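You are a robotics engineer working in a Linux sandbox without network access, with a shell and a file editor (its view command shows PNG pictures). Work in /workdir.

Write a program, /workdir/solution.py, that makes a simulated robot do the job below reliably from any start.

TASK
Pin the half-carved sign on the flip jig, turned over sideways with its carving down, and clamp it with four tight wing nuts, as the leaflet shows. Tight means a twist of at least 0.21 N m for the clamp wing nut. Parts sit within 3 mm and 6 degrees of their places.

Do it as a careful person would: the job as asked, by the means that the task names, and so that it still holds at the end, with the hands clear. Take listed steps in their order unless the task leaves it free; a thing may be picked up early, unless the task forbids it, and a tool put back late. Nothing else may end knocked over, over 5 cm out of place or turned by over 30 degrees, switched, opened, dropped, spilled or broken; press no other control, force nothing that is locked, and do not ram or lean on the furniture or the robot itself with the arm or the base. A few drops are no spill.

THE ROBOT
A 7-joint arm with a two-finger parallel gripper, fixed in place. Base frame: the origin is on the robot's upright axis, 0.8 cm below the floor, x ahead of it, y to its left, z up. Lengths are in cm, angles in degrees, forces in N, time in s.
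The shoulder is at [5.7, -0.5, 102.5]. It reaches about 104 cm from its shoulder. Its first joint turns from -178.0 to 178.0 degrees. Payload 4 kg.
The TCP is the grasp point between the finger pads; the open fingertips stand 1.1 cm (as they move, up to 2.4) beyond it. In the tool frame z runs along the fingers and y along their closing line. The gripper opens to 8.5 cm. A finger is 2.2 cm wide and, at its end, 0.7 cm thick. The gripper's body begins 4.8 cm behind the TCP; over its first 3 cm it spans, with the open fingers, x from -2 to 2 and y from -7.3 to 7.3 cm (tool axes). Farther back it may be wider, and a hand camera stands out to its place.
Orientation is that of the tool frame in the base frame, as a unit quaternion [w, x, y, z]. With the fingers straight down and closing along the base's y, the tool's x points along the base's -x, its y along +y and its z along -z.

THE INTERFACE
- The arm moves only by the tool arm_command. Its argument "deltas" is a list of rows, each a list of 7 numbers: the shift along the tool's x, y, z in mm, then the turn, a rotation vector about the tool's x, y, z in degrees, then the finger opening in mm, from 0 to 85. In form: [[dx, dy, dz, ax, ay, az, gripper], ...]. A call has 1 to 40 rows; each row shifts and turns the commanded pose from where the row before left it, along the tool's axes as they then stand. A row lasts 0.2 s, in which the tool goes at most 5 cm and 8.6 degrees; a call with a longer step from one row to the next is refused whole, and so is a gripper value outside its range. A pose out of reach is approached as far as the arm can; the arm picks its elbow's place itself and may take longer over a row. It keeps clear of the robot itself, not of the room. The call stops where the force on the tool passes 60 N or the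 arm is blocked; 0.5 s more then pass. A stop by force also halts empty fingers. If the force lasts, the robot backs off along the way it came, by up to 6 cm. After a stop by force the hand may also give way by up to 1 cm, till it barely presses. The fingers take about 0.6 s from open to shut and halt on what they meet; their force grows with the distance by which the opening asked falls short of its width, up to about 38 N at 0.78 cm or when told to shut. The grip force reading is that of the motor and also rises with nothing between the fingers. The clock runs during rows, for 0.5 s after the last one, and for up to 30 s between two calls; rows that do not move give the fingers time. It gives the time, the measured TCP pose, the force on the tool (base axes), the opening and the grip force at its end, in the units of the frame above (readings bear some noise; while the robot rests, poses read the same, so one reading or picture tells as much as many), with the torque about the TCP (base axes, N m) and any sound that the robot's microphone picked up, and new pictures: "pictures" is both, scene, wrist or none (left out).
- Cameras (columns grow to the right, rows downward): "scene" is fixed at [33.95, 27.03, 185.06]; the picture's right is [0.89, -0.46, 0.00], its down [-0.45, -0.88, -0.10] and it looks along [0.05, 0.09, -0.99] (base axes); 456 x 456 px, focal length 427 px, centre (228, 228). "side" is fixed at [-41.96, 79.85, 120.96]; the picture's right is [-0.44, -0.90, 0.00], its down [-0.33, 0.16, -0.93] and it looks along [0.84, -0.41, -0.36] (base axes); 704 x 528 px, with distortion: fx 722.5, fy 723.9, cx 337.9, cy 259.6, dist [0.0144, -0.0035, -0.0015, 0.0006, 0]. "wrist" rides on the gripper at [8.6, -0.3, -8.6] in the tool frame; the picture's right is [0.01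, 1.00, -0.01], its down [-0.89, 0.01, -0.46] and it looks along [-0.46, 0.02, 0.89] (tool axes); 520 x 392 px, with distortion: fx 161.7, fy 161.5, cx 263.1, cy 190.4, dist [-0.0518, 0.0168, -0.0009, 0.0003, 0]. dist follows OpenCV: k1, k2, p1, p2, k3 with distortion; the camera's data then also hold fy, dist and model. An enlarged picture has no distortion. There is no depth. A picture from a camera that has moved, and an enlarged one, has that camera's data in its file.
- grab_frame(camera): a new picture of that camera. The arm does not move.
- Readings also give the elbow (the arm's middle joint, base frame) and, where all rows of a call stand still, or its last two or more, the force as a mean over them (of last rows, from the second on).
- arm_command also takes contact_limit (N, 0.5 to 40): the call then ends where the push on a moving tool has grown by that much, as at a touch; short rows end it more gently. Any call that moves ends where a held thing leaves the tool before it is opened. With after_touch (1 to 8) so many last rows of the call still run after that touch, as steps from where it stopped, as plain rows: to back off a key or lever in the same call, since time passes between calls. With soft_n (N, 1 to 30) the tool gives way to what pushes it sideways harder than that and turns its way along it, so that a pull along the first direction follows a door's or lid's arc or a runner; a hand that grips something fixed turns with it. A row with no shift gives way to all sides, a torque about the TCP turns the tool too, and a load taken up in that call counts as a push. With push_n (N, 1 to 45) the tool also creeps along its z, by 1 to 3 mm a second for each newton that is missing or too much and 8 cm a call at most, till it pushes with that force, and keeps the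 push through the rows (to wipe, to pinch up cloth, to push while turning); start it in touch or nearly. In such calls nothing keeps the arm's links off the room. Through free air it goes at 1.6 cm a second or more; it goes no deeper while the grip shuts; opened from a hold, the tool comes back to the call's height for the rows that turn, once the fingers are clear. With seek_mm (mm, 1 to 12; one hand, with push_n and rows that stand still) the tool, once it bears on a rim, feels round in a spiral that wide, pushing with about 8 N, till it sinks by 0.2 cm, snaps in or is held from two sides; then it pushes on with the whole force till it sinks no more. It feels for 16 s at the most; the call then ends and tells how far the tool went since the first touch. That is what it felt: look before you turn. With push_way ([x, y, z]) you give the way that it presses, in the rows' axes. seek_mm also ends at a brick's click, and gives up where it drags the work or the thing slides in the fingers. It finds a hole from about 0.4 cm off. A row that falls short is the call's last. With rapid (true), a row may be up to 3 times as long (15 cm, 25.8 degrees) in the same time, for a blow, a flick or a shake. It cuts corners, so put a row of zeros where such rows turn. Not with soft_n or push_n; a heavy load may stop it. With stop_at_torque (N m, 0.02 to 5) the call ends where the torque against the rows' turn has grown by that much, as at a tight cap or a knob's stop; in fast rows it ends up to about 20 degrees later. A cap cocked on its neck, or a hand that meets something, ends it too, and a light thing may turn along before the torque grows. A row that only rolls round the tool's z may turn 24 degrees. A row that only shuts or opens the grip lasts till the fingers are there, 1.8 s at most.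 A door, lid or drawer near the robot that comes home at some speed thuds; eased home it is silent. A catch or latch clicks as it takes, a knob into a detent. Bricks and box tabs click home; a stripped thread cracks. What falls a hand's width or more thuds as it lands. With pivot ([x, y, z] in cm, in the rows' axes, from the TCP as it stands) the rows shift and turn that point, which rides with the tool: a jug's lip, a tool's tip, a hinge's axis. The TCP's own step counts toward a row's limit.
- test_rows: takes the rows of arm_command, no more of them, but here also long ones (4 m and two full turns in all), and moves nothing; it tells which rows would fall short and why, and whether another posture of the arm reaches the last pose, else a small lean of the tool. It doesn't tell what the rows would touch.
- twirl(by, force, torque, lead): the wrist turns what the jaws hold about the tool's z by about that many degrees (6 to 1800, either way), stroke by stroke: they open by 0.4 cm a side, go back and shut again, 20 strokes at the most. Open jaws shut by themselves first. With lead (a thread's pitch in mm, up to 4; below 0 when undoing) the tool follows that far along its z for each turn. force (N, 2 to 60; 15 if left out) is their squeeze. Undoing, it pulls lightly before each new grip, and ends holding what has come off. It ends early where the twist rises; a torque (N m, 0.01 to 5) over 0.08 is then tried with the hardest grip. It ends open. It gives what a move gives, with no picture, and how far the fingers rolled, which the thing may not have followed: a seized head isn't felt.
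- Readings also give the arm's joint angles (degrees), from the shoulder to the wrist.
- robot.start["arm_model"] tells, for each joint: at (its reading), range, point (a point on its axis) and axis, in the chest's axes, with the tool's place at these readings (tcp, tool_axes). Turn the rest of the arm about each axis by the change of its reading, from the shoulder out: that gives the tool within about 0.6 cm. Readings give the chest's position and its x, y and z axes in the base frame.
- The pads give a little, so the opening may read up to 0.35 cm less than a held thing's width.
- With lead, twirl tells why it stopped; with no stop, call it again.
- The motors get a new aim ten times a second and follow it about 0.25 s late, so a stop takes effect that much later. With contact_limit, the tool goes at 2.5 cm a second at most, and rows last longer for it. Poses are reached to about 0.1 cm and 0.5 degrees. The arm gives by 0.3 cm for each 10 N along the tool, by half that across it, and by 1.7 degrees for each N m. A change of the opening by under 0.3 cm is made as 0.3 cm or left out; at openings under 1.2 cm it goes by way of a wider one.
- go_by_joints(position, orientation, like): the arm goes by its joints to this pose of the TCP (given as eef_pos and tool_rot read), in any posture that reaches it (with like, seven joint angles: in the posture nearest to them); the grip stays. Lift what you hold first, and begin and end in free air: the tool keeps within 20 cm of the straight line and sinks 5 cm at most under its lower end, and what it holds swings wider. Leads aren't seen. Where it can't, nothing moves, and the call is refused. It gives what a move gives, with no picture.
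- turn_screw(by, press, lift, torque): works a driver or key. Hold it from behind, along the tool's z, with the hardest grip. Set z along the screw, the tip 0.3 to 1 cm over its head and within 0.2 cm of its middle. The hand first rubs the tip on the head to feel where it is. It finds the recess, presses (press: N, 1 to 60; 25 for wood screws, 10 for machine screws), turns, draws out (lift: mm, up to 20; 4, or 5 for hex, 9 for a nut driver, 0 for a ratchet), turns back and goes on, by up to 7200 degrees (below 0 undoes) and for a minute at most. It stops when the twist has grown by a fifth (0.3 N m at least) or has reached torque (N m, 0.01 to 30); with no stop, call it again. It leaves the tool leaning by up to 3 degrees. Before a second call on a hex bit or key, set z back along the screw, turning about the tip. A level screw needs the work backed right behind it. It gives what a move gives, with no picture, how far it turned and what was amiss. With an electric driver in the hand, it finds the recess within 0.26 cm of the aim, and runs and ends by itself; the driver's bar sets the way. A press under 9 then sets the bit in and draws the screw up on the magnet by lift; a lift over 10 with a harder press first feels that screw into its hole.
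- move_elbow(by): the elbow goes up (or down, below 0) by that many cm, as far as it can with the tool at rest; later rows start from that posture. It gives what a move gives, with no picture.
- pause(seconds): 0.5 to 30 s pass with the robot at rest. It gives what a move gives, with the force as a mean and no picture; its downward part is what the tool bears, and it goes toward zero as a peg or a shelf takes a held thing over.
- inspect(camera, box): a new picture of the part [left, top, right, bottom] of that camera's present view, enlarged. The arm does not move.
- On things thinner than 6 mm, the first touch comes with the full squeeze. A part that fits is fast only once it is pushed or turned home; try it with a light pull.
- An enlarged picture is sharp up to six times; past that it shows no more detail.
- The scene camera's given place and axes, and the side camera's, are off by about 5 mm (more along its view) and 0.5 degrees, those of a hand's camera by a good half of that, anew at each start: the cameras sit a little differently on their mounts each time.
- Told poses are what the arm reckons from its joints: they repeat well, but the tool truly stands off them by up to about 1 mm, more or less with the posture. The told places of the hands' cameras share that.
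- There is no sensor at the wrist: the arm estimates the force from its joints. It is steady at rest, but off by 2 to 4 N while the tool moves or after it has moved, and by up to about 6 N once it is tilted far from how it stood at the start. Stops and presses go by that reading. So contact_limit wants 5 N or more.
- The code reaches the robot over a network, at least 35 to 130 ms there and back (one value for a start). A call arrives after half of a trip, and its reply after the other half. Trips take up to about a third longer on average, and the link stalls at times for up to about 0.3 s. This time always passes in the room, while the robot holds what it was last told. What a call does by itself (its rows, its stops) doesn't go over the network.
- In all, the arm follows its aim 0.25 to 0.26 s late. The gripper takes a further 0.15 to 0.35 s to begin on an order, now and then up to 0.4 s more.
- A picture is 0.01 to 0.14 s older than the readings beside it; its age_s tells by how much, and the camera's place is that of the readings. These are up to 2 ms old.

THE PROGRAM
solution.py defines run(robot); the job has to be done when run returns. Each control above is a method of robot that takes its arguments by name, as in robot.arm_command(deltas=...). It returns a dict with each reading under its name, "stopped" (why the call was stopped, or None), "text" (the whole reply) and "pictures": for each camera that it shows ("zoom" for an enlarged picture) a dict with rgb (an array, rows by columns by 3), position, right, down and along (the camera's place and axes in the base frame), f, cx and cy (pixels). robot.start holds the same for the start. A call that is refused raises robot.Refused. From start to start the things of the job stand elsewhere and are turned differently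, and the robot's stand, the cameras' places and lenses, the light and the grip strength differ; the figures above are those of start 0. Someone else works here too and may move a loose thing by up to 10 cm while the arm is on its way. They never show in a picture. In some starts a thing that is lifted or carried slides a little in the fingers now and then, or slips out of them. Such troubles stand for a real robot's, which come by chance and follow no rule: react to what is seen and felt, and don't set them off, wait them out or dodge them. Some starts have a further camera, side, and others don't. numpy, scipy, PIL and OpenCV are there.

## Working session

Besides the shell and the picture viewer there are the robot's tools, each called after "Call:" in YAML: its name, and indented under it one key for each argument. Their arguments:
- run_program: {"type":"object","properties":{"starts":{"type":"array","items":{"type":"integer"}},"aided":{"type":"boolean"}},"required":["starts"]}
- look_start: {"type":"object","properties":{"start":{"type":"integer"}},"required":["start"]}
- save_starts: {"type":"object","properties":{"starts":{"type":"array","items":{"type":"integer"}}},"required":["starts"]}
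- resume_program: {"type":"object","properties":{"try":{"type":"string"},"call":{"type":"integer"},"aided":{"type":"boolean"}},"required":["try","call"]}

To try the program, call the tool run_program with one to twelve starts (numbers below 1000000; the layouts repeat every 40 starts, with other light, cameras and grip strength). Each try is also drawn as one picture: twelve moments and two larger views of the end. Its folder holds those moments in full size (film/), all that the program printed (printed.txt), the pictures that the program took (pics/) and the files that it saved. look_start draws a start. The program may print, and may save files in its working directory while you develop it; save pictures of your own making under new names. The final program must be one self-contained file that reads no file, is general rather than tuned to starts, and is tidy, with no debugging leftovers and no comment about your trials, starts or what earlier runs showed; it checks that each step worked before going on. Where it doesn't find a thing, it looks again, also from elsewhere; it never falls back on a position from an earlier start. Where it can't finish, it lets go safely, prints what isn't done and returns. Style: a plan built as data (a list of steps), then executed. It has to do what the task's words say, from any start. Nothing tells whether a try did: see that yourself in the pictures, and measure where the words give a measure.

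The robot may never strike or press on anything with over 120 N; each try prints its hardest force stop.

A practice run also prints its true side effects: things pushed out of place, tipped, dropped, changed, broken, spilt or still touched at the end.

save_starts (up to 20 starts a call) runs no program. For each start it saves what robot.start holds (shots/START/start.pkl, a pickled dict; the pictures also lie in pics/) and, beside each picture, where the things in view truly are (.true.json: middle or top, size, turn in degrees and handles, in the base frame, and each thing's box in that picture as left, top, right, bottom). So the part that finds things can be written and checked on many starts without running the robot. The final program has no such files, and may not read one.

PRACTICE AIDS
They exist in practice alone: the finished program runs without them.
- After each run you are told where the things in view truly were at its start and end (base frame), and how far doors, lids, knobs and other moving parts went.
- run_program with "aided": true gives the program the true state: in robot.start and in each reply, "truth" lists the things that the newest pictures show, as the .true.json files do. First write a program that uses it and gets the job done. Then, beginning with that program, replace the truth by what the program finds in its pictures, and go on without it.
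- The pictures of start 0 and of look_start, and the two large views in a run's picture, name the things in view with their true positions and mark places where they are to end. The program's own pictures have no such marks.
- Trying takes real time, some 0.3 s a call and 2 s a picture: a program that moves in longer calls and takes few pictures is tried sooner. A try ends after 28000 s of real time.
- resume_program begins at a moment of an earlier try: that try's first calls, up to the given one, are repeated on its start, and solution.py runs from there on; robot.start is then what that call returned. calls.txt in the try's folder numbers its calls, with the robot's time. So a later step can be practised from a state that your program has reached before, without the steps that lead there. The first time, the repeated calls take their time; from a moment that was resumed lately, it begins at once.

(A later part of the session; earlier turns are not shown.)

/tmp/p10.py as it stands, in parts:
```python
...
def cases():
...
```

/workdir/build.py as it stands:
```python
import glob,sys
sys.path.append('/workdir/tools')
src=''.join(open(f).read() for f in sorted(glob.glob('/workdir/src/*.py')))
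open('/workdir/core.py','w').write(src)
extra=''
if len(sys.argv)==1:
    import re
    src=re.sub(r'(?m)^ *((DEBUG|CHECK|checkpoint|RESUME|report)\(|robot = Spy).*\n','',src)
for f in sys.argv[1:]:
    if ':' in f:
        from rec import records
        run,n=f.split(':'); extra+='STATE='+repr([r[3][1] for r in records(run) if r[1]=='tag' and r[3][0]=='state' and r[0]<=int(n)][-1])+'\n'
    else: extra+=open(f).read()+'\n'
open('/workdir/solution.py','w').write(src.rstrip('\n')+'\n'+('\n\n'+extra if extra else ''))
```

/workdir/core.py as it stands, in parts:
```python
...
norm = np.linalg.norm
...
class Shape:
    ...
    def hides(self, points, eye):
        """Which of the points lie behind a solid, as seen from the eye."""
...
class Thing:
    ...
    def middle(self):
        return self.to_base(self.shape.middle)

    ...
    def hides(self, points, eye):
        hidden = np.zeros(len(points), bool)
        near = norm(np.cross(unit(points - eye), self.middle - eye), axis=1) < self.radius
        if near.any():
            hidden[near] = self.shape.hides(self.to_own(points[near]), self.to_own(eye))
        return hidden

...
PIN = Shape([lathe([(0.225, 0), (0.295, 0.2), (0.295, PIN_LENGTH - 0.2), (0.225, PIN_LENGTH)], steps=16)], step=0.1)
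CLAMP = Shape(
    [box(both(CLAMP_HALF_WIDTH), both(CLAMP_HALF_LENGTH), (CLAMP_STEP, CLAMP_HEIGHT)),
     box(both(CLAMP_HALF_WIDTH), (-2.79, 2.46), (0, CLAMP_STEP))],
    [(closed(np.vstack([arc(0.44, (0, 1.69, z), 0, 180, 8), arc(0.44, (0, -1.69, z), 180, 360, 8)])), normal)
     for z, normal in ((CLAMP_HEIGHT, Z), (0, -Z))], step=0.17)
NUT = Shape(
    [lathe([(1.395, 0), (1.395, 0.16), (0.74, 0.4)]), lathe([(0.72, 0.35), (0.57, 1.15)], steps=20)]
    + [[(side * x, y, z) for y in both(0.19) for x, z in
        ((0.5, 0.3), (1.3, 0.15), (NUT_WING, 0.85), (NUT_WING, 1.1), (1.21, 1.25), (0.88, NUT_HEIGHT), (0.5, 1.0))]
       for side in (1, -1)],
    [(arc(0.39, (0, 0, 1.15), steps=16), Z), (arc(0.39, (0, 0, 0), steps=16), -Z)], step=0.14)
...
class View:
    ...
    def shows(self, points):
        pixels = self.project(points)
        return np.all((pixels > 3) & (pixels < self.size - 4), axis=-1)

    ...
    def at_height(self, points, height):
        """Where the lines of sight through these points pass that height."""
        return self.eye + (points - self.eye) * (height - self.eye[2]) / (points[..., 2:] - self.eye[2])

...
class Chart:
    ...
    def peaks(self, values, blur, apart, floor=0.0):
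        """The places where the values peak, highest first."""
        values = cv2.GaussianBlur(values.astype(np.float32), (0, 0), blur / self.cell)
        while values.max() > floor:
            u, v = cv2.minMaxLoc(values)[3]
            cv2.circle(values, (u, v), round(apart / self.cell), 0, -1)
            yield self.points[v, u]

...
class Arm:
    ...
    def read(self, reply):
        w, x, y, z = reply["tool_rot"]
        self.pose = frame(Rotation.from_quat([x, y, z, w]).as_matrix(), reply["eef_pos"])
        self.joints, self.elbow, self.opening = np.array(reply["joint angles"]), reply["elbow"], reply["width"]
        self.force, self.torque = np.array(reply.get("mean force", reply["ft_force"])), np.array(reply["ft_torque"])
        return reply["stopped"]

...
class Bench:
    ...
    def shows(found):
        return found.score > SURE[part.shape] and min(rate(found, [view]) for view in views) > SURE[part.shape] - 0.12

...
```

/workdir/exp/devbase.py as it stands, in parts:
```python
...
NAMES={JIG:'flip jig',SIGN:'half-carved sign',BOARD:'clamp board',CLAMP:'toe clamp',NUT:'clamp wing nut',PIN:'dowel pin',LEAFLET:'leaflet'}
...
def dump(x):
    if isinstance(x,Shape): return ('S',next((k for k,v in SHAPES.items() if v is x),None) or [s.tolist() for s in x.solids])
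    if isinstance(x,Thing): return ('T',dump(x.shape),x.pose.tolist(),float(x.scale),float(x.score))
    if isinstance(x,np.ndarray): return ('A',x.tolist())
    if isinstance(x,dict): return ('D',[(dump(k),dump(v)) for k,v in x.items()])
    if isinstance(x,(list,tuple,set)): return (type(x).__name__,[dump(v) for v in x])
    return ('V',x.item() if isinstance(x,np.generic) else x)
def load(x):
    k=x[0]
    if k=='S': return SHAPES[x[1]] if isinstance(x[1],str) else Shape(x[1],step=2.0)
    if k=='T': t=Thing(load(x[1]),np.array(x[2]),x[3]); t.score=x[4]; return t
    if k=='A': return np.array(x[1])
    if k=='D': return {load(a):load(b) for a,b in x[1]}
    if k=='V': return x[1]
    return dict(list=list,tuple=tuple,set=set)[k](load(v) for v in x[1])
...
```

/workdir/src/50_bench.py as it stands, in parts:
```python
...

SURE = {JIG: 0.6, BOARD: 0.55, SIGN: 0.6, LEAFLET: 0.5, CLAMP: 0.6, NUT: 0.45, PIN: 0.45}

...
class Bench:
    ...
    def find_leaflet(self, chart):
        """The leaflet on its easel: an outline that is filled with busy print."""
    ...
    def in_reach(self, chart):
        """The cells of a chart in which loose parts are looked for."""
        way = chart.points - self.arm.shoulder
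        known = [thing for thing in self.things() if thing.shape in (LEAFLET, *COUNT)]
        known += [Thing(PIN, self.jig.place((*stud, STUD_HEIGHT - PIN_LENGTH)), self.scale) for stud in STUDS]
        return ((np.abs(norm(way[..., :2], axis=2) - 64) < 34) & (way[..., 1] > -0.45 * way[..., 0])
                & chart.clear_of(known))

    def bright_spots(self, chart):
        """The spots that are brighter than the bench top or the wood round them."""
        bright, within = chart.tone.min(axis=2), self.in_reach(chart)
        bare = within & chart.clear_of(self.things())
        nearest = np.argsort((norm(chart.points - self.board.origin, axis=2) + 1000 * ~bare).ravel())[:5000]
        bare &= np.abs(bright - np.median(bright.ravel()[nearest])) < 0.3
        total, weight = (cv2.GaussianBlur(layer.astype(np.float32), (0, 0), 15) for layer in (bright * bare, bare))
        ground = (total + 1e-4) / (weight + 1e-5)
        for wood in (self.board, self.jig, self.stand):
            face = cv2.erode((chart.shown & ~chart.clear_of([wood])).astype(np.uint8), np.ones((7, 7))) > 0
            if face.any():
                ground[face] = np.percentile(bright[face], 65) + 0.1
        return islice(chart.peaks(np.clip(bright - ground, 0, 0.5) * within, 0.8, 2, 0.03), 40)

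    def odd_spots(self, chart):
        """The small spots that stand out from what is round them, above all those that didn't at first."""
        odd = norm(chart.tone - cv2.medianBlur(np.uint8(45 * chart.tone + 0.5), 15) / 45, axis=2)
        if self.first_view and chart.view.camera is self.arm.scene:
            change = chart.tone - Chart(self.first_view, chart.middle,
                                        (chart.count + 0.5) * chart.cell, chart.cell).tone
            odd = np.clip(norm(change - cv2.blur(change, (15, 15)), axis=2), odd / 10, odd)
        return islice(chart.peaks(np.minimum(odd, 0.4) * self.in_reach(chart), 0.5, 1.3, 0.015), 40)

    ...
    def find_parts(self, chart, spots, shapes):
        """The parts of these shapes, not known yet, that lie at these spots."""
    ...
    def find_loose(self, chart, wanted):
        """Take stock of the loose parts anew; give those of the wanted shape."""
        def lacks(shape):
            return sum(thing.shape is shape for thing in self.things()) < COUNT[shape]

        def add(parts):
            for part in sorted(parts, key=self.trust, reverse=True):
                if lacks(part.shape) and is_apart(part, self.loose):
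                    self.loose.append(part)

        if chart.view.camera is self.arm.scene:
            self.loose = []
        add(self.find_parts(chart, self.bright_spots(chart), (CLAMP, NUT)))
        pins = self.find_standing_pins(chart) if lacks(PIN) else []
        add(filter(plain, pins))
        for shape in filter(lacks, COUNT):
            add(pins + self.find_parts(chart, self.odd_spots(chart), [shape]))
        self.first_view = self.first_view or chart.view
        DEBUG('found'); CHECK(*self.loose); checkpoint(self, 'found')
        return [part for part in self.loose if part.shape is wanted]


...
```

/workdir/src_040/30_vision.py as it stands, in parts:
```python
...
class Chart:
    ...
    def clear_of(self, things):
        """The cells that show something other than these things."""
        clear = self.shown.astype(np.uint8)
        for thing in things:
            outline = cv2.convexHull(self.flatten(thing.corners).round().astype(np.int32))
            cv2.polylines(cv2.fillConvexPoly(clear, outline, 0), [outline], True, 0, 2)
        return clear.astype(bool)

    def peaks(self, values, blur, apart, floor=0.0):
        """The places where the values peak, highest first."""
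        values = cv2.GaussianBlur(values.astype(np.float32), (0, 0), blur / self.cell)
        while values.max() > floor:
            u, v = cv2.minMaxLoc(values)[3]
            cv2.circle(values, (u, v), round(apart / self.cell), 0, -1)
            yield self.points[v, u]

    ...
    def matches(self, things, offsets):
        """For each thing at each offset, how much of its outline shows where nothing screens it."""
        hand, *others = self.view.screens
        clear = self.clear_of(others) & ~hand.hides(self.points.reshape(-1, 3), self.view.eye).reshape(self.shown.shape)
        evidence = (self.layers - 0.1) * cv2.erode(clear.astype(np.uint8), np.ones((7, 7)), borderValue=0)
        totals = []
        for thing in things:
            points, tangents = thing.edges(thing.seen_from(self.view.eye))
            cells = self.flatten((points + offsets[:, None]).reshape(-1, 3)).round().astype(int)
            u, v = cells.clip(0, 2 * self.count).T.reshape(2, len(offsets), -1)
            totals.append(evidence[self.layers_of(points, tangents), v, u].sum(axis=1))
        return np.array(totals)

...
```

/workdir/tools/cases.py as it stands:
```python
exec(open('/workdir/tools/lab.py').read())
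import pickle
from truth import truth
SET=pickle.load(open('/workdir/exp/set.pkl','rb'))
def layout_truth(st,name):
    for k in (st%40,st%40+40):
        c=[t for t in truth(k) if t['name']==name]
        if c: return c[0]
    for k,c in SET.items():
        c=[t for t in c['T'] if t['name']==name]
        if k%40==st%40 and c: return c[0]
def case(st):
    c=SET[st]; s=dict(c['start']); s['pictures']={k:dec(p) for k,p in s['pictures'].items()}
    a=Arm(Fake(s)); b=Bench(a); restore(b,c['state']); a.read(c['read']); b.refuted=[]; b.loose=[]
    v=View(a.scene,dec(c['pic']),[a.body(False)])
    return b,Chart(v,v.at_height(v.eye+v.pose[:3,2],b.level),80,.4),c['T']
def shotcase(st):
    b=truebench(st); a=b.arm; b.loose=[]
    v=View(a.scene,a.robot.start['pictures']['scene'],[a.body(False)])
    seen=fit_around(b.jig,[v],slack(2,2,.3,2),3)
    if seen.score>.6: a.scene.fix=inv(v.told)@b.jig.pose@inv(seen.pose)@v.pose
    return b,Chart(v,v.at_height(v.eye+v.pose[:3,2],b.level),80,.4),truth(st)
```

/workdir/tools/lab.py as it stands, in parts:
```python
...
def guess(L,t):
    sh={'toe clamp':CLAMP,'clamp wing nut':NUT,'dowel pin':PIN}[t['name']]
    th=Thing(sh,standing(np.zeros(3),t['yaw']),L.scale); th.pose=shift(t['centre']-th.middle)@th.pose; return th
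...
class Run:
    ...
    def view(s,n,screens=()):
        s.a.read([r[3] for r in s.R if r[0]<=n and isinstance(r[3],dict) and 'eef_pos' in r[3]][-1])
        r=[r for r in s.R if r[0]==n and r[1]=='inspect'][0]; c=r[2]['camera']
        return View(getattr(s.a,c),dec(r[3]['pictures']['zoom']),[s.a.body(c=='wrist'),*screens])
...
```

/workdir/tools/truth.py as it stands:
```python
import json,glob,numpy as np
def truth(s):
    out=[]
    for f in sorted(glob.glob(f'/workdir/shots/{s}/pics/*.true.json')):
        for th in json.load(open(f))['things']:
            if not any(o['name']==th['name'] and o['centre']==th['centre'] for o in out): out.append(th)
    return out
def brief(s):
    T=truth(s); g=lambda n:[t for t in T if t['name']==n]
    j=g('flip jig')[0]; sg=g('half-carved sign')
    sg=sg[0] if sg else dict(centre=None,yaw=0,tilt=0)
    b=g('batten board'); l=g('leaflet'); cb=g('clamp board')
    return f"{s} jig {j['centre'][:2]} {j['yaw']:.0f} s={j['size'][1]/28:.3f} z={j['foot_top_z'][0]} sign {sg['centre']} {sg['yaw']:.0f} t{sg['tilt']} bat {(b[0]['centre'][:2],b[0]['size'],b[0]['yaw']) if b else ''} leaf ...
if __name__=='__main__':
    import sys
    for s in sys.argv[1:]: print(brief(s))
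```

```bash
cd /workdir && sed -i 's/LEAFLET: 0.5,/LEAFLET: 0.55,/' src/50_bench.py && cat > /tmp/spots.py <<'EOF'
exec(open('/workdir/tools/cases.py').read())
def knots(chart,sig,cap):
    gx,gy=(cv2.Sobel(chart.tone,-1,*o,scale=1/8) for o in((1,0),(0,1)))
    xx,xy,yy=((a*b).sum(2) for a,b in((gx,gx),(gx,gy),(gy,gy)))
    w=1/(1+(xx+yy)/cap**2)
    xx,xy,yy=(cv2.GaussianBlur(l*w,(0,0),sig/chart.cell) for l in(xx,xy,yy))
    d=np.hypot(xx-yy,2*xy)
    return np.sqrt(np.maximum(xx+yy-d,0)),np.sqrt(xx+yy+d)
def m1(b,ch): lo,hi=knots(ch,.8,.15); return islice(ch.peaks(lo*b.in_reach(ch),.4,2.5,.005),60)
def m2(b,ch): lo,hi=knots(ch,.8,.15); return islice(ch.peaks(lo*lo/(hi+1e-4)*b.in_reach(ch),.4,2.5,.005),60)
def m3(b,ch):
    lo,hi=knots(ch,.8,.15); grey=np.clip(1-np.ptp(cv2.GaussianBlur(ch.tone,(0,0),1.5),axis=2)/.8,.2,1)
    return islice(ch.peaks(lo*grey*b.in_reach(ch),.4,2.5,.005),60)
def m4(b,ch):
    lo,hi=knots(ch,.8,.15); grey=np.clip(1-np.ptp(cv2.GaussianBlur(ch.tone,(0,0),1.5),axis=2)/.8,.2,1)
    return islice(ch.peaks(lo*grey*np.exp(ch.tone.min(2))/150*b.in_reach(ch),.5,2.5,.002),60)
def m5(b,ch):
    k=np.sqrt(np.maximum(cv2.cornerMinEigenVal(np.exp(ch.tone.min(2)),5,ksize=3),0))
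    return islice(ch.peaks(k*b.in_reach(ch),.6,2.5,.002),60)
M=dict(bright=lambda b,ch:b.bright_spots(ch),odd=lambda b,ch:b.odd_spots(ch),m1=m1,m2=m2,m3=m3,m4=m4,m5=m5)
res={}
k=int(sys.argv[1])
for kind,st in ([('r',s) for s in sorted(SET)]+[('s',s) for s in range(80) if s%40>=30 or s not in SET])[k::2]:
    b,ch,T=(case if kind=='r' else shotcase)(st); b.board=b.board or b.jig
    if not b.leaflet: b.leaflet=b.find_leaflet(ch)
    parts=[guess(b,t) for t in T if t['name'] in('toe clamp','clamp wing nut','dowel pin')]
    for p in parts:
        if p.shape is PIN or not ch.view.shows(p.middle) or ch.view.screens[0].hides(p.middle[None],ch.view.eye)[0]: continue
        b.loose=[q for q in parts if q is not p]
        for name,f in M.items():
            c=ch.view.at_height(p.middle,b.level)
            r=next((i for i,s in enumerate(f(b,ch)) if norm(s-c)<(1.7 if p.shape is NUT else 3.2)),99)
            res.setdefault((NAMES[p.shape],name),[]).append((r,kind,st))
pickle.dump(res,open(f'/tmp/sp{k}.pkl','wb'))
EOF
cat > /tmp/sp_sum.py <<'EOF'
import pickle,numpy as np
A,B=[pickle.load(open(f'/tmp/sp{k}.pkl','rb')) for k in(0,1)]
for k in sorted(A):
    L=sorted(A[k]+B[k])[::-1]; r=np.array([x[0] for x in L]); print(k,len(r),'>3:',(r>3).sum(),'>10:',(r>10).sum(),'>=40:',(r>=40).sum(),L[:6])
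EOF
(python3 /tmp/spots.py 0 & python3 /tmp/spots.py 1; wait); python3 /tmp/sp_sum.py
```

```text
('clamp wing nut', 'bright') 497 >3: 113 >10: 90 >=40: 62 [(99, 's', 78), (99, 's', 78), (99, 's', 78), (99, 's', 77), (99, 's', 77), (99, 's', 77)]
('clamp wing nut', 'm1') 497 >3: 165 >10: 44 >=40: 2 [(99, 'r', 29), (40, 's', 37), (25, 's', 74), (24, 's', 59), (24, 'r', 19), (23, 's', 67)]
('clamp wing nut', 'm2') 497 >3: 83 >10: 19 >=40: 1 [(44, 'r', 29), (32, 's', 37), (20, 'r', 127), (19, 's', 67), (18, 'r', 167), (17, 's', 59)]
('clamp wing nut', 'm3') 497 >3: 162 >10: 39 >=40: 0 [(39, 's', 59), (33, 'r', 29), (28, 's', 70), (25, 's', 76), (24, 's', 72), (24, 's', 70)]
('clamp wing nut', 'm4') 497 >3: 22 >10: 8 >=40: 0 [(15, 's', 74), (14, 's', 59), (13, 's', 70), (12, 's', 76), (12, 's', 74), (12, 's', 74)]
('clamp wing nut', 'm5') 497 >3: 45 >10: 8 >=40: 1 [(45, 'r', 29), (24, 's', 74), (23, 's', 73), (19, 's', 67), (16, 's', 78), (15, 'r', 16)]
('clamp wing nut', 'odd') 497 >3: 439 >10: 358 >=40: 148 [(99, 's', 78), (99, 's', 78), (99, 's', 77), (99, 's', 76), (99, 's', 76), (99, 's', 75)]
('toe clamp', 'bright') 502 >3: 84 >10: 72 >=40: 55 [(99, 's', 78), (99, 's', 78), (99, 's', 78), (99, 's', 77), (99, 's', 77), (99, 's', 77)]
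('toe clamp', 'm1') 502 >3: 76 >10: 0 >=40: 0 [(9, 's', 79), (9, 's', 37), (9, 'r', 4), (8, 's', 75), (8, 's', 75), (8, 's', 70)]
('toe clamp', 'm2') 502 >3: 94 >10: 4 >=40: 2 [(99, 'r', 132), (58, 'r', 92), (26, 'r', 4), (11, 'r', 84), (10, 's', 37), (10, 's', 37)]
('toe clamp', 'm3') 502 >3: 40 >10: 2 >=40: 0 [(11, 's', 70), (11, 's', 70), (9, 's', 74), (9, 's', 74), (9, 's', 67), (9, 's', 67)]
('toe clamp', 'm4') 502 >3: 0 >10: 0 >=40: 0 [(1, 's', 78), (1, 's', 77), (1, 's', 74), (1, 's', 73), (1, 's', 73), (1, 's', 70)]
('toe clamp', 'm5') 502 >3: 0 >10: 0 >=40: 0 [(1, 's', 77), (1, 's', 73), (0, 's', 79), (0, 's', 79), (0, 's', 79), (0, 's', 79)]
('toe clamp', 'odd') 502 >3: 305 >10: 176 >=40: 15 [(99, 's', 76), (99, 's', 76), (99, 's', 75), (99, 's', 59), (99, 's', 59), (99, 's', 37)]
```

```bash
cd /workdir && cat > /tmp/e.py <<'EOF'
s=open('src/50_bench.py').read()
a=s.index('    def bright_spots(self, chart):'); b=s.index('    def odd_spots(self, chart):')
s=s[:a]+'''    def metal_spots(self, chart):
        """The bright, grey spots that have edges in all directions."""
        gx, gy = (cv2.Sobel(chart.tone, -1, *order, scale=1 / 8) for order in ((1, 0), (0, 1)))
        damping = 1 + np.sum(gx ** 2 + gy ** 2, axis=2) / 0.15 ** 2
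        xx, xy, yy = (cv2.GaussianBlur(np.sum(a * b, axis=2) / damping, (0, 0), 0.8 / chart.cell)
                      for a, b in ((gx, gx), (gx, gy), (gy, gy)))
        weakest = np.sqrt(np.maximum(xx + yy - np.hypot(xx - yy, 2 * xy), 0))
        grey = np.clip(1 - np.ptp(cv2.GaussianBlur(chart.tone, (0, 0), 1.5), axis=2) / 0.8, 0.2, 1)
        metal = weakest * grey * np.exp(chart.tone.min(axis=2))
        return islice(chart.peaks(metal * self.in_reach(chart), 0.5, 2.5, 0.5), 50)

'''+s[b:]
old=s[s.index('        return ((np.abs(norm(way[..., :2], axis=2) - 64)'):s.index('    def metal_spots')]
print(old)
s=s.replace(old,'''        return ((np.abs(norm(way[..., :2], axis=2) - 64) < 34) & (way[..., 1] > -0.45 * way[..., 0])
                & chart.clear_of(known) & chart.clear_of_robot())

''')
open('src/50_bench.py','w').write(s)
s=open('src/30_vision.py').read()
s=s.replace('''    def peaks(self, values''','''    def clear_of_robot(self):
        """The cells that show something other than the robot, which is the first of the view's screens."""
        return ~self.view.screens[0].hides(self.points.reshape(-1, 3), self.view.eye).reshape(self.shown.shape)

    def peaks(self, values''')
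old='''        hand, *others = self.view.screens
        clear = self.clear_of(others) & ~hand.hides(self.points.reshape(-1, 3), self.view.eye).reshape(self.shown.shape)
'''
assert old in s
s=s.replace(old,'''        clear = self.clear_of(self.view.screens[1:]) & self.clear_of_robot()
''')
open('src/30_vision.py','w').write(s)
EOF
python3 /tmp/e.py; cat > /tmp/spots.py <<'EOF'
exec(open('/workdir/tools/cases.py').read())
res={}
k=int(sys.argv[1])
for kind,st in ([('r',s) for s in sorted(SET)]+[('s',s) for s in range(80) if s%40>=30 or s not in SET])[k::2]:
    b,ch,T=(case if kind=='r' else shotcase)(st); b.board=b.board or b.jig
    b.leaflet=b.find_leaflet(ch)
    parts=[guess(b,t) for t in T if t['name'] in('toe clamp','clamp wing nut','dowel pin')]
    t=time.time(); S=list(b.metal_spots(ch)); res.setdefault(('time',''),[]).append((round(time.time()-t,2),kind,st))
    for p in parts:
        if p.shape is PIN or not ch.view.shows(p.middle) or ch.view.screens[0].hides(p.middle[None],ch.view.eye)[0]: continue
        c=ch.view.at_height(p.middle,b.level)
        r=next((i for i,s in enumerate(S) if norm(s-c)<(1.5 if p.shape is NUT else 3.0)),99)
        res.setdefault((NAMES[p.shape],kind),[]).append((r,kind,st))
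pickle.dump(res,open(f'/tmp/sp{k}.pkl','wb'))
EOF
(python3 /tmp/spots.py 0 & python3 /tmp/spots.py 1; wait); python3 /tmp/sp_sum.py
```

```text
        return ((np.abs(norm(way[..., :2], axis=2) - 64) < 34) & (way[..., 1] > -0.45 * way[..., 0])
                & chart.clear_of(known))


('clamp wing nut', 'r') 356 >3: 349 >10: 105 >=40: 0 [(17, 'r', 29), (16, 'r', 64), (15, 'r', 90), (15, 'r', 64), (15, 'r', 62), (14, 'r', 62)]
('clamp wing nut', 's') 141 >3: 139 >10: 37 >=40: 1 [(48, 's', 54), (16, 's', 59), (16, 's', 54), (14, 's', 73), (13, 's', 59), (12, 's', 73)]
('time', '') 127 >3: 0 >10: 0 >=40: 0 [(0.91, 's', 32), (0.89, 's', 38), (0.69, 'r', 17), (0.61, 's', 33), (0.59, 'r', 1), (0.57, 's', 31)]
('toe clamp', 'r') 356 >3: 117 >10: 0 >=40: 0 [(8, 'r', 109), (8, 'r', 52), (7, 'r', 131), (7, 'r', 121), (7, 'r', 107), (7, 'r', 50)]
('toe clamp', 's') 146 >3: 52 >10: 1 >=40: 0 [(17, 's', 74), (10, 's', 54), (9, 's', 67), (7, 's', 77), (7, 's', 61), (7, 's', 51)]
```

```bash
cd /workdir && python3 - <<'EOF'
s=open('src/50_bench.py').read()
s=s.replace("self.bright_spots(chart), (CLAMP, NUT)","self.metal_spots(chart), (CLAMP, NUT)")
s=s.replace("add(pins + self.find_parts(chart, self.odd_spots(chart), [shape]))","add(pins + self.find_parts(chart, [*self.odd_spots(chart), *self.metal_spots(chart)], [shape]))")
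s=s.replace("0.5, 2.5, 0.5), 50)","0.5, 2.5, 0.5), 30)")
open('src/50_bench.py','w').write(s)
EOF
grep -n "bright_spots" src/*; python3 build.py exp/devbase.py && python3 -c "import solution"
```

```text
(no output)
```

Call:
run_program:
  starts: [31,33,70,71,72,73,74,75,76,77,78,79]
  aided: true

```text
start 31: the program ran to its end; ended at 1280 s after 698 calls; force stops 0; side effects: none; picture: runs/045_start31/film.png
truly, at the start (base frame, cm): flip jig middle [46.9, 41.9, 78.8], turned -39.0 degrees; half-carved sign middle [28.5, 60.7, 80.4], turned -4.0 degrees; dowel pin middle [53.7, 17.7, 77.0], turned -93.0 degrees; dowel pin middle [61.1, 11.5, 77.0], turned 6.0 degrees; toe clamp middle [66.0, 32.5, 77.2], turned -174.0 degrees; toe clamp middle [72.0, 7.3, 75.4], turned 52.0 degrees; toe clamp middle [74.3, 38.0, 75.4], turned 45.0 degrees; toe clamp middle [64.6, 19.9, 77.2], turned 175.0 degrees; clamp wing nut middle [60.7, 25.5, 76.8], turned -34.0 degrees; clamp wing nut middle [57.3, 16.8, 76.8], turned -37.0 degrees; clamp wing nut middle [80.2, 22.0, 75.0], turned -132.0 degrees; clamp wing nut middle [70.6, 23.4, 76.8], turned -128.0 degrees
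truly, at the end (base frame, cm): flip jig middle [47.0, 41.7, 78.8], turned -38.0 degrees; half-carved sign middle [47.0, 41.7, 81.0], turned 142.0 degrees; dowel pin middle [42.6, 36.2, 81.0], turned -68.0 degrees; dowel pin middle [51.3, 47.3, 81.0], turned 29.0 degrees; toe clamp middle [56.8, 47.6, 81.4], turned -38.0 degrees; toe clamp middle [50.4, 52.6, 81.4], turned -38.0 degrees; toe clamp middle [43.5, 30.8, 81.4], turned 142.0 degrees; toe clamp middle [37.1, 35.9, 81.4], turned 142.0 degrees; clamp wing nut middle [37.1, 35.9, 83.1], turned 128.0 degrees; clamp wing nut middle [56.8, 47.6, 83.1], turned 125.0 degrees; clamp wing nut middle [43.5, 30.8, 83.1], turned 109.0 degrees; clamp wing nut middle [50.4, 52.6, 83.1], turned 123.0 degrees; clamp board middle [64.6, 23.2, 75.3], turned -40.0 degrees; batten board middle [29.4, 59.0, 77.1], turned -41.0 degrees; leaflet middle [68.7, 62.1, 87.6], turned -39.0 degrees
put on clamp 4: a part is no longer where it was measured
The sign is pinned and clamped.

start 33: the program ran to its end; ended at 1276 s after 703 calls; force stops 0; side effects: none; picture: runs/045_start33/film.png
truly, at the start (base frame, cm): flip jig middle [35.6, 53.7, 78.8], turned 149.0 degrees; half-carved sign middle [8.4, 67.2, 80.6], turned 159.0 degrees; dowel pin middle [51.0, 26.2, 77.0], turned 86.0 degrees; dowel pin middle [60.3, 23.5, 77.0], turned -169.0 degrees; toe clamp middle [52.5, 41.6, 77.2], turned -123.0 degrees; toe clamp middle [66.1, 28.7, 77.2], turned 167.0 degrees; toe clamp middle [57.7, 44.8, 77.2], turned 57.0 degrees; toe clamp middle [61.6, 32.9, 77.2], turned 145.0 degrees; clamp wing nut middle [47.6, 26.9, 76.8], turned -26.0 degrees; clamp wing nut middle [50.3, 36.5, 76.8],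 turned -71.0 degrees; clamp wing nut middle [74.7, 40.5, 75.0], turned 152.0 degrees; clamp wing nut middle [63.6, 24.1, 76.8], turned 94.0 degrees; clamp board middle [58.8, 35.8, 75.2], turned -16.0 degrees
truly, at the end (base frame, cm): flip jig middle [35.2, 53.1, 78.8], turned 148.0 degrees; half-carved sign middle [35.1, 53.2, 81.0], turned -32.0 degrees; dowel pin middle [31.4, 47.1, 81.0], turned 116.0 degrees; dowel pin middle [38.9, 59.2, 81.0], turned -139.0 degrees; toe clamp middle [32.9, 41.8, 81.4], turned 148.0 degrees; toe clamp middle [26.0, 46.2, 81.4], turned 148.0 degrees; toe clamp middle [37.4, 64.5, 81.4], turned -32.0 degrees; toe clamp middle [44.4, 60.2, 81.4], turned -32.0 degrees; clamp wing nut middle [26.0, 46.2, 83.1], turned -179.0 degrees; clamp wing nut middle [44.4, 60.1, 83.1], turned 152.0 degrees; clamp wing nut middle [37.4, 64.5, 83.1], turned -14.0 degrees; clamp wing nut middle [32.9, 41.8, 83.1], turned -32.0 degrees; leaflet middle [56.7, 76.6, 87.6], turned -25.0 degrees; batten board middle [8.1, 65.9, 77.1], turned -39.0 degrees; clamp board middle [58.8, 35.8, 75.2], turned -16.0 degrees
The sign is pinned and clamped.

start 70: the program ran to its end; ended at 1246 s after 678 calls; force stops 0; side effects: none; picture: runs/045_start70/film.png
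truly, at the start (base frame, cm): flip jig middle [32.2, 49.3, 77.1], turned 155.0 degrees; half-carved sign middle [5.8, 61.8, 79.6], turned 124.0 degrees; dowel pin middle [45.3, 28.0, 75.5], turned -62.0 degrees; dowel pin middle [53.4, 25.1, 75.5], turned -151.0 degrees; toe clamp middle [47.8, 41.8, 75.7], turned -166.0 degrees; toe clamp middle [55.6, 37.0, 75.7], turned -10.0 degrees; toe clamp middle [71.3, 49.6, 74.0], turned 104.0 degrees; toe clamp middle [67.7, 37.8, 74.0], turned 157.0 degrees; clamp wing nut middle [42.6, 29.5, 75.3], turned -123.0 degrees; clamp wing nut middle [49.1, 32.9, 75.3], turned 149.0 degrees; clamp wing nut middle [58.0, 26.6, 75.3], turned -149.0 degrees; clamp wing nut middle [65.5, 24.5, 73.7], turned -21.0 degrees; clamp board middle [52.7, 36.0, 73.9], turned -20.0 degrees
truly, at the end (base frame, cm): flip jig middle [32.2, 49.3, 77.1], turned 155.0 degrees; half-carved sign middle [32.2, 49.3, 79.0], turned -25.0 degrees; dowel pin middle [34.8, 55.0, 79.0], turned -8.0 degrees; dowel pin middle [29.6, 43.6, 79.0], turned -114.0 degrees; toe clamp middle [39.4, 56.4, 79.4], turned -25.0 degrees; toe clamp middle [24.9, 42.0, 79.4], turned 155.0 degrees; toe clamp middle [32.8, 59.4, 79.4], turned -25.0 degrees; toe clamp middle [31.5, 39.1, 79.4], turned 155.0 degrees; clamp wing nut middle [31.5, 39.1, 80.9], turned 101.0 degrees; clamp wing nut middle [24.9, 42.1, 80.9], turned -61.0 degrees; clamp wing nut middle [32.9, 59.4, 80.9], turned 110.0 degrees; clamp wing nut middle [39.5, 56.4, 80.9], turned 123.0 degrees; leaflet middle [51.6, 71.1, 86.4], turned -24.0 degrees; batten board middle [6.8, 60.8, 76.1], turned -61.0 degrees; clamp board middle [52.9, 35.8, 73.9], turned -19.0 degrees
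The sign is pinned and clamped.

start 71: the program ran to its end; ended at 1234 s after 706 calls; force stops 0; side effects: none; picture: runs/045_start71/film.png
truly, at the start (base frame, cm): flip jig middle [46.9, 41.8, 78.8], turned -39.0 degrees; half-carved sign middle [28.5, 60.7, 80.4], turned -4.0 degrees; dowel pin middle [53.7, 17.7, 77.0], turned -93.0 degrees; dowel pin middle [61.1, 11.5, 77.0], turned 6.0 degrees; toe clamp middle [66.0, 32.4, 77.2], turned -174.0 degrees; toe clamp middle [72.0, 7.3, 75.4], turned 52.0 degrees; toe clamp middle [74.3, 37.9, 75.4], turned 45.0 degrees; toe clamp middle [64.6, 19.9, 77.2], turned 175.0 degrees; clamp wing nut middle [60.7, 25.5, 76.8], turned -34.0 degrees; clamp wing nut middle [57.3, 16.8, 76.8], turned -37.0 degrees; clamp wing nut middle [80.2, 21.9, 75.0], turned -132.0 degrees; clamp wing nut middle [70.6, 23.4, 76.8], turned -128.0 degrees; clamp board middle [64.6, 23.2, 75.3], turned -40.0 degrees
truly, at the end (base frame, cm): flip jig middle [47.2, 41.9, 78.8], turned -39.0 degrees; half-carved sign middle [47.2, 41.9, 81.0], turned 141.0 degrees; dowel pin middle [42.8, 36.4, 81.0], turned -62.0 degrees; dowel pin middle [51.6, 47.4, 81.0], turned 37.0 degrees; toe clamp middle [37.3, 36.1, 81.4], turned 142.0 degrees; toe clamp middle [50.7, 52.8, 81.4], turned -39.0 degrees; toe clamp middle [43.6, 30.9, 81.4], turned 141.0 degrees; toe clamp middle [57.0, 47.8, 81.4], turned -37.0 degrees; clamp wing nut middle [57.0, 47.7, 83.1], turned 127.0 degrees; clamp wing nut middle [37.3, 36.1, 83.1], turned 122.0 degrees; clamp wing nut middle [43.7, 31.0, 83.1], turned 111.0 degrees; clamp wing nut middle [50.6, 52.8, 83.1], turned 130.0 degrees; clamp board middle [64.6, 23.2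, 75.3], turned -40.0 degrees; batten board middle [29.4, 59.0, 77.1], turned -41.0 degrees; leaflet middle [68.7, 62.1, 87.6], turned -39.0 degrees
screw down nut 2: a part is no longer where it was measured
The sign is pinned and clamped.

start 72: the program ran to its end; ended at 1179 s after 639 calls; force stops 0; side effects: none; picture: runs/045_start72/film.png
truly, at the start (base frame, cm): flip jig middle [29.4, 42.2, 78.7], turned -53.0 degrees; half-carved sign middle [15.2, 62.3, 81.0], turned -42.0 degrees; dowel pin middle [37.3, 18.2, 77.1], turned 123.0 degrees; dowel pin middle [42.7, 11.6, 77.1], turned 36.0 degrees; toe clamp middle [43.2, 22.6, 77.2], turned 8.0 degrees; toe clamp middle [58.2, 11.0, 75.6], turned 140.0 degrees; toe clamp middle [66.9, 26.9, 75.6], turned 8.0 degrees; toe clamp middle [52.5, 18.3, 77.2], turned 130.0 degrees; clamp wing nut middle [49.1, 29.2, 76.9], turned 53.0 degrees; clamp wing nut middle [32.5, 23.7, 75.4], turned 29.0 degrees; clamp wing nut middle [43.7, 8.1, 76.9], turned 146.0 degrees; clamp wing nut middle [64.4, 17.2, 75.3], turned -14.0 degrees; clamp board middle [47.8, 21.2, 75.5], turned -51.0 degrees
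truly, at the end (base frame, cm): flip jig middle [29.2, 42.1, 78.7], turned -54.0 degrees; half-carved sign middle [29.2, 42.2, 80.6], turned 126.0 degrees; dowel pin middle [34.3, 45.9, 80.6], turned 151.0 degrees; dowel pin middle [24.1, 38.5, 80.6], turned 73.0 degrees; toe clamp middle [34.9, 50.7, 81.0], turned -54.0 degrees; toe clamp middle [19.3, 39.4, 81.0], turned 126.0 degrees; toe clamp middle [23.7, 33.6, 81.0], turned 126.0 degrees; toe clamp middle [39.1, 44.8, 81.0], turned -54.0 degrees; clamp wing nut middle [34.8, 50.7, 82.5], turned -83.0 degrees; clamp wing nut middle [23.6, 33.6, 82.5], turned -81.0 degrees; clamp wing nut middle [39.1, 44.8, 82.5], turned -101.0 degrees; clamp wing nut middle [19.4, 39.5, 82.5], turned 95.0 degrees; clamp board middle [47.8, 21.2, 75.5], turned -51.0 degrees; batten board middle [14.6, 64.2, 77.6], turned -59.0 degrees; leaflet middle [52.9, 56.6, 88.0], turned -45.0 degrees
The sign is pinned and clamped.

start 73: the program ran to its end; ended at 1225 s after 684 calls; force stops 0; side effects: none; picture: runs/045_start73/film.png
truly, at the start (base frame, cm): flip jig middle [35.6, 53.7, 78.8], turned 149.0 degrees; half-carved sign middle [8.4, 67.2, 80.6], turned 159.0 degrees; dowel pin middle [51.0, 26.2, 77.0], turned 86.0 degrees; dowel pin middle [60.3, 23.5, 77.0], turned -169.0 degrees; toe clamp middle [52.5, 41.6, 77.2], turned -121.0 degrees; toe clamp middle [66.1, 28.7, 77.2], turned 167.0 degrees; toe clamp middle [57.7, 44.8, 77.2], turned 57.0 degrees; toe clamp middle [61.6, 32.9, 77.2], turned 145.0 degrees; clamp wing nut middle [47.6, 26.9, 76.8], turned -26.0 degrees; clamp wing nut middle [50.3, 36.5, 76.8], turned -71.0 degrees; clamp wing nut middle [74.7, 40.5, 75.0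], turned 152.0 degrees; clamp wing nut middle [63.6, 24.1, 76.8], turned 94.0 degrees; clamp board middle [58.8, 35.8, 75.2], turned -16.0 degrees
truly, at the end (base frame, cm): flip jig middle [35.2, 53.4, 78.8], turned 148.0 degrees; half-carved sign middle [35.2, 53.4, 81.0], turned -32.0 degrees; dowel pin middle [31.4, 47.4, 81.0], turned 120.0 degrees; dowel pin middle [39.0, 59.4, 81.0], turned -135.0 degrees; toe clamp middle [25.9, 46.4, 81.4], turned 148.0 degrees; toe clamp middle [37.5, 64.7, 81.4], turned -32.0 degrees; toe clamp middle [44.4, 60.4, 81.4], turned -32.0 degrees; toe clamp middle [32.9, 42.1, 81.4], turned 148.0 degrees; clamp wing nut middle [32.9, 42.0, 83.1], turned 174.0 degrees; clamp wing nut middle [44.4, 60.3, 83.1], turned 153.0 degrees; clamp wing nut middle [37.5, 64.7, 83.1], turned 5.0 degrees; clamp wing nut middle [26.0, 46.4, 83.1], turned 7.0 degrees; leaflet middle [56.7, 76.6, 87.6], turned -25.0 degrees; batten board middle [8.1, 65.9, 77.1], turned -39.0 degrees; clamp board middle [58.8, 35.8, 75.2], turned -16.0 degrees
The sign is pinned and clamped.

start 74: the program ran to its end; ended at 1336 s after 743 calls; force stops 0; side effects: none; picture: runs/045_start74/film.png
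truly, at the start (base frame, cm): flip jig middle [33.9, 38.9, 79.0], turned -45.0 degrees; half-carved sign middle [19.6, 63.8, 80.7], turned 54.0 degrees; dowel pin middle [38.6, 17.3, 77.2], turned -33.0 degrees; dowel pin middle [43.9, 9.3, 77.2], turned 162.0 degrees; toe clamp middle [49.6, 29.4, 77.4], turned -75.0 degrees; toe clamp middle [55.1, 18.5, 77.4], turned -141.0 degrees; toe clamp middle [58.1, 29.1, 77.4], turned 31.0 degrees; toe clamp middle [62.0, 20.1, 77.4], turned -177.0 degrees; clamp wing nut middle [39.8, 23.6, 77.1], turned 152.0 degrees; clamp wing nut middle [48.7, 20.9, 77.1], turned -166.0 degrees; clamp wing nut middle [44.2, 6.2, 77.1], turned -98.0 degrees; clamp wing nut middle [56.1, 7.8, 75.2], turned 59.0 degrees; clamp board middle [50.6, 19.5, 75.5], turned -57.0 degrees; leaflet middle [58.8, 56.1, 87.8], turned -42.0 degrees
truly, at the end (base frame, cm): flip jig middle [34.1, 38.9, 79.0], turned -45.0 degrees; half-carved sign middle [34.1, 38.9, 81.2], turned 135.0 degrees; dowel pin middle [39.0, 43.9, 81.2], turned -12.0 degrees; dowel pin middle [29.1, 33.9, 81.2], turned -104.0 degrees; toe clamp middle [44.5, 43.8, 81.6], turned -43.0 degrees; toe clamp middle [38.7, 49.4, 81.6], turned -44.0 degrees; toe clamp middle [29.3, 28.4, 81.6], turned 134.0 degrees; toe clamp middle [23.6, 34.1, 81.6], turned 134.0 degrees; clamp wing nut middle [44.5, 43.6, 83.3], turned 125.0 degrees; clamp wing nut middle [38.7, 49.3, 83.3], turned 145.0 degrees; clamp wing nut middle [23.7, 34.2, 83.3], turned -24.0 degrees; clamp wing nut middle [29.4, 28.5, 83.3], turned 154.0 degrees; clamp board middle [50.6, 19.5, 75.5], turned -57.0 degrees; batten board middle [18.0, 63.1, 77.3], turned -57.0 degrees; leaflet middle [58.8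, 56.1, 87.8], turned -42.0 degrees
The sign is pinned and clamped.

start 75: the program ran to its end; ended at 1468 s after 849 calls; force stops 1, the hardest at 60 N; side effects: none; picture: runs/045_start75/film.png
truly, at the start (base frame, cm): flip jig middle [53.3, 32.7, 77.9], turned -137.0 degrees; half-carved sign middle [31.7, 48.0, 79.8], turned -68.0 degrees; dowel pin middle [56.7, 4.2, 76.3], turned -55.0 degrees; dowel pin middle [62.2, -2.5, 76.3], turned 147.0 degrees; toe clamp middle [68.1, 10.3, 76.5], turned -152.0 degrees; toe clamp middle [77.5, 3.7, 76.5], turned 113.0 degrees; toe clamp middle [75.1, 23.0, 75.0], turned 132.0 degrees; toe clamp middle [63.0, -6.5, 76.5], turned 172.0 degrees; clamp wing nut middle [51.0, 4.7, 75.1], turned 153.0 degrees; clamp wing nut middle [63.4, 8.9, 76.2], turned 63.0 degrees; clamp wing nut middle [76.9, 10.2, 76.2], turned 98.0 degrees; clamp wing nut middle [71.5, 5.3, 76.2], turned 141.0 degrees; batten board middle [30.4, 49.1, 76.6], turned -21.0 degrees
truly, at the end (base frame, cm): flip jig middle [53.3, 32.7, 77.9], turned -137.0 degrees; half-carved sign middle [53.4, 32.7, 79.9], turned 43.0 degrees; dowel pin middle [57.7, 28.0, 79.9], turned -164.0 degrees; dowel pin middle [49.0, 37.4, 79.9], turned -108.0 degrees; toe clamp middle [49.4, 42.3, 80.2], turned 43.0 degrees; toe clamp middle [62.7, 28.0, 80.2], turned -136.0 degrees; toe clamp middle [44.1, 37.3, 80.2], turned 43.0 degrees; toe clamp middle [57.3, 23.1, 80.2], turned -137.0 degrees; clamp wing nut middle [44.0, 37.2, 81.8], turned -161.0 degrees; clamp wing nut middle [57.2, 23.1, 81.8], turned -178.0 degrees; clamp wing nut middle [62.6, 28.1, 81.8], turned -170.0 degrees; clamp wing nut middle [49.4, 42.3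, 81.8], turned -158.0 degrees; batten board middle [30.4, 49.1, 76.6], turned -21.0 degrees; leaflet middle [73.9, 48.0, 87.2], turned -51.0 degrees; clamp board middle [67.3, 7.3, 74.7], turned -50.0 degrees
put in pin 1: the arm was stopped (stopped in row 8: the held thing left the tool; the commanded pose is now the measured one)
screw down nut 4: a clamp had shifted under its nut
The sign is pinned and clamped.

start 76: the program ran to its end; ended at 1332 s after 714 calls; force stops 0; side effects: none; picture: runs/045_start76/film.png
truly, at the start (base frame, cm): flip jig middle [40.4, 39.2, 77.5], turned 152.0 degrees; half-carved sign middle [19.3, 51.2, 79.8], turned -40.0 degrees; dowel pin middle [52.3, 17.0, 75.9], turned 146.0 degrees; dowel pin middle [59.0, 11.7, 75.9], turned -46.0 degrees; toe clamp middle [59.5, 33.3, 76.0], turned 49.0 degrees; toe clamp middle [69.7, 6.5, 74.4], turned 106.0 degrees; toe clamp middle [70.7, 29.1, 76.0], turned 38.0 degrees; toe clamp middle [79.6, 24.5, 74.4], turned -27.0 degrees; clamp wing nut middle [53.4, 22.7, 75.7], turned 115.0 degrees; clamp wing nut middle [60.5, 26.9, 75.7], turned 161.0 degrees; clamp wing nut middle [73.0, 12.1, 74.1], turned -121.0 degrees; clamp wing nut middle [66.6, 18.0, 75.7], turned 150.0 degrees; clamp board middle [61.9, 22.2, 74.3], turned -38.0 degrees
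truly, at the end (base frame, cm): flip jig middle [39.8, 39.1, 77.5], turned 150.0 degrees; half-carved sign middle [39.8, 39.2, 79.4], turned -30.0 degrees; dowel pin middle [43.0, 44.7, 79.4], turned -177.0 degrees; dowel pin middle [36.7, 33.7, 79.4], turned -16.0 degrees; toe clamp middle [38.3, 29.0, 79.8], turned 150.0 degrees; toe clamp middle [31.9, 32.6, 79.8], turned 150.0 degrees; toe clamp middle [47.7, 45.7, 79.8], turned -30.0 degrees; toe clamp middle [41.4, 49.3, 79.8], turned -30.0 degrees; clamp wing nut middle [38.3, 29.0, 81.3], turned -88.0 degrees; clamp wing nut middle [47.7, 45.7, 81.3], turned -91.0 degrees; clamp wing nut middle [41.4, 49.3, 81.3], turned 110.0 degrees; clamp wing nut middle [32.0, 32.6, 81.3], turned -90.0 degrees; batten board middle [19.4, 52.9, 76.3], turned -39.0 degrees; leaflet middle [71.8, 54.0, 86.7], turned -43.0 degrees; clamp board middle [61.9, 22.2, 74.3], turned -38.0 degrees
The sign is pinned and clamped.

start 77: the program ran to its end; ended at 1260 s after 691 calls; force stops 0; side effects: none; picture: runs/045_start77/film.png
truly, at the start (base frame, cm): flip jig middle [26.4, 51.9, 78.9], turned -31.0 degrees; half-carved sign middle [13.4, 71.2, 80.9], turned -26.0 degrees; dowel pin middle [37.1, 31.8, 77.2], turned -23.0 degrees; dowel pin middle [45.4, 27.3, 77.2], turned -165.0 degrees; toe clamp middle [40.2, 44.6, 77.4], turned 138.0 degrees; toe clamp middle [50.2, 29.0, 77.4], turned 12.0 degrees; toe clamp middle [60.7, 55.1, 75.6], turned -95.0 degrees; toe clamp middle [61.9, 33.6, 75.6], turned -115.0 degrees; clamp wing nut middle [37.9, 36.4, 77.0], turned 138.0 degrees; clamp wing nut middle [41.7, 40.0, 77.0], turned -150.0 degrees; clamp wing nut middle [56.3, 43.2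, 77.0], turned 9.0 degrees; clamp wing nut middle [55.4, 25.0, 75.3], turned -135.0 degrees; clamp board middle [46.5, 39.1, 75.5], turned -29.0 degrees; batten board middle [11.3, 71.9, 77.4], turned -58.0 degrees
truly, at the end (base frame, cm): 
screw down nut 3: a part is not where it was seen
The sign is pinned and clamped.

start 78: the program ran to its end; ended at 1315 s after 691 calls; force stops 0; side effects: none; picture: runs/045_start78/film.png
truly, at the start (base frame, cm): flip jig middle [29.8, 42.4, 77.8], turned -28.0 degrees; half-carved sign middle [6.0, 62.2, 79.8], turned -44.0 degrees; dowel pin middle [39.9, 22.1, 76.1], turned -120.0 degrees; dowel pin middle [46.8, 16.1, 76.1], turned 64.0 degrees; toe clamp middle [46.3, 36.1, 76.3], turned 168.0 degrees; toe clamp middle [54.7, 25.3, 76.3], turned 13.0 degrees; toe clamp middle [56.1, 38.2, 76.3], turned 82.0 degrees; toe clamp middle [60.6, 15.0, 74.5], turned 145.0 degrees; clamp wing nut middle [41.3, 31.9, 75.9], turned 15.0 degrees; clamp wing nut middle [33.9, 21.4, 74.2], turned -102.0 degrees; clamp wing nut middle [67.0, 26.5, 74.2], turned 63.0 degrees; clamp wing nut middle [52.3, 8.7, 74.2], turned -125.0 degrees; clamp board middle [50.4, 27.2, 74.4], turned -41.0 degrees
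truly, at the end (base frame, cm): flip jig middle [29.8, 42.4, 77.8], turned -28.0 degrees; half-carved sign middle [29.8, 42.4, 79.8], turned 153.0 degrees; dowel pin middle [26.7, 36.5, 79.8], turned -94.0 degrees; dowel pin middle [32.9, 48.4, 79.8], turned 110.0 degrees; toe clamp middle [31.0, 53.2, 80.2], turned -28.0 degrees; toe clamp middle [28.4, 31.5, 80.2], turned 152.0 degrees; toe clamp middle [21.6, 35.1, 80.2], turned 153.0 degrees; toe clamp middle [37.9, 49.6, 80.2], turned -27.0 degrees; clamp wing nut middle [37.9, 49.6, 81.9], turned 15.0 degrees; clamp wing nut middle [28.5, 31.6, 81.9], turned 1.0 degrees; clamp wing nut middle [31.1, 53.2, 81.9], turned -177.0 degrees; clamp wing nut middle [21.6, 35.2, 81.9], turned 22.0 degrees; clamp board middle [50.4, 27.2, 74.4], turned -41.0 degrees; leaflet middle [56.3, 57.9, 86.8], turned -42.0 degrees; batten board middle [8.4, 61.6, 76.4], turned -39.0 degrees
The sign is pinned and clamped.

start 79: the program ran to its end; ended at 1268 s after 688 calls; force stops 0; side effects: none; picture: runs/045_start79/film.png
truly, at the start (base frame, cm): flip jig middle [31.1, 54.0, 78.0], turned -36.0 degrees; half-carved sign middle [7.0, 65.5, 79.7], turned 40.0 degrees; dowel pin middle [42.8, 30.0, 76.2], turned 146.0 degrees; dowel pin middle [51.4, 25.9, 76.2], turned -33.0 degrees; toe clamp middle [37.8, 32.9, 76.4], turned 74.0 degrees; toe clamp middle [57.8, 35.5, 76.4], turned -41.0 degrees; toe clamp middle [68.4, 48.0, 75.7], turned 113.0 degrees; toe clamp middle [58.0, 44.8, 76.4], turned 16.0 degrees; clamp wing nut middle [47.5, 41.8, 76.1], turned 45.0 degrees; clamp wing nut middle [46.9, 46.5, 76.1], turned -31.0 degrees; clamp wing nut middle [48.9, 29.5, 76.1], turned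 156.0 degrees; clamp wing nut middle [57.2, 26.5, 76.1], turned -86.0 degrees; batten board middle [9.3, 64.1, 76.3], turned -23.0 degrees
truly, at the end (base frame, cm): flip jig middle [31.2, 53.9, 78.0], turned -36.0 degrees; half-carved sign middle [31.2, 53.9, 80.2], turned 144.0 degrees; dowel pin middle [27.1, 48.3, 80.2], turned -166.0 degrees; dowel pin middle [35.3, 59.6, 80.2], turned -4.0 degrees; toe clamp middle [21.7, 47.7, 80.6], turned 144.0 degrees; toe clamp middle [40.7, 60.2, 80.6], turned -36.0 degrees; toe clamp middle [28.2, 43.0, 80.6], turned 145.0 degrees; toe clamp middle [34.2, 65.0, 80.6], turned -35.0 degrees; clamp wing nut middle [34.1, 64.9, 82.3], turned -16.0 degrees; clamp wing nut middle [21.6, 47.7, 82.3], turned -15.0 degrees; clamp wing nut middle [28.2, 42.9, 82.3], turned 166.0 degrees; clamp wing nut middle [40.7, 60.2, 82.3], turned -17.0 degrees; clamp board middle [51.9, 38.0, 74.5], turned -25.0 degrees; batten board middle [9.3, 64.1, 76.3], turned -23.0 degrees
The sign is pinned and clamped.
```

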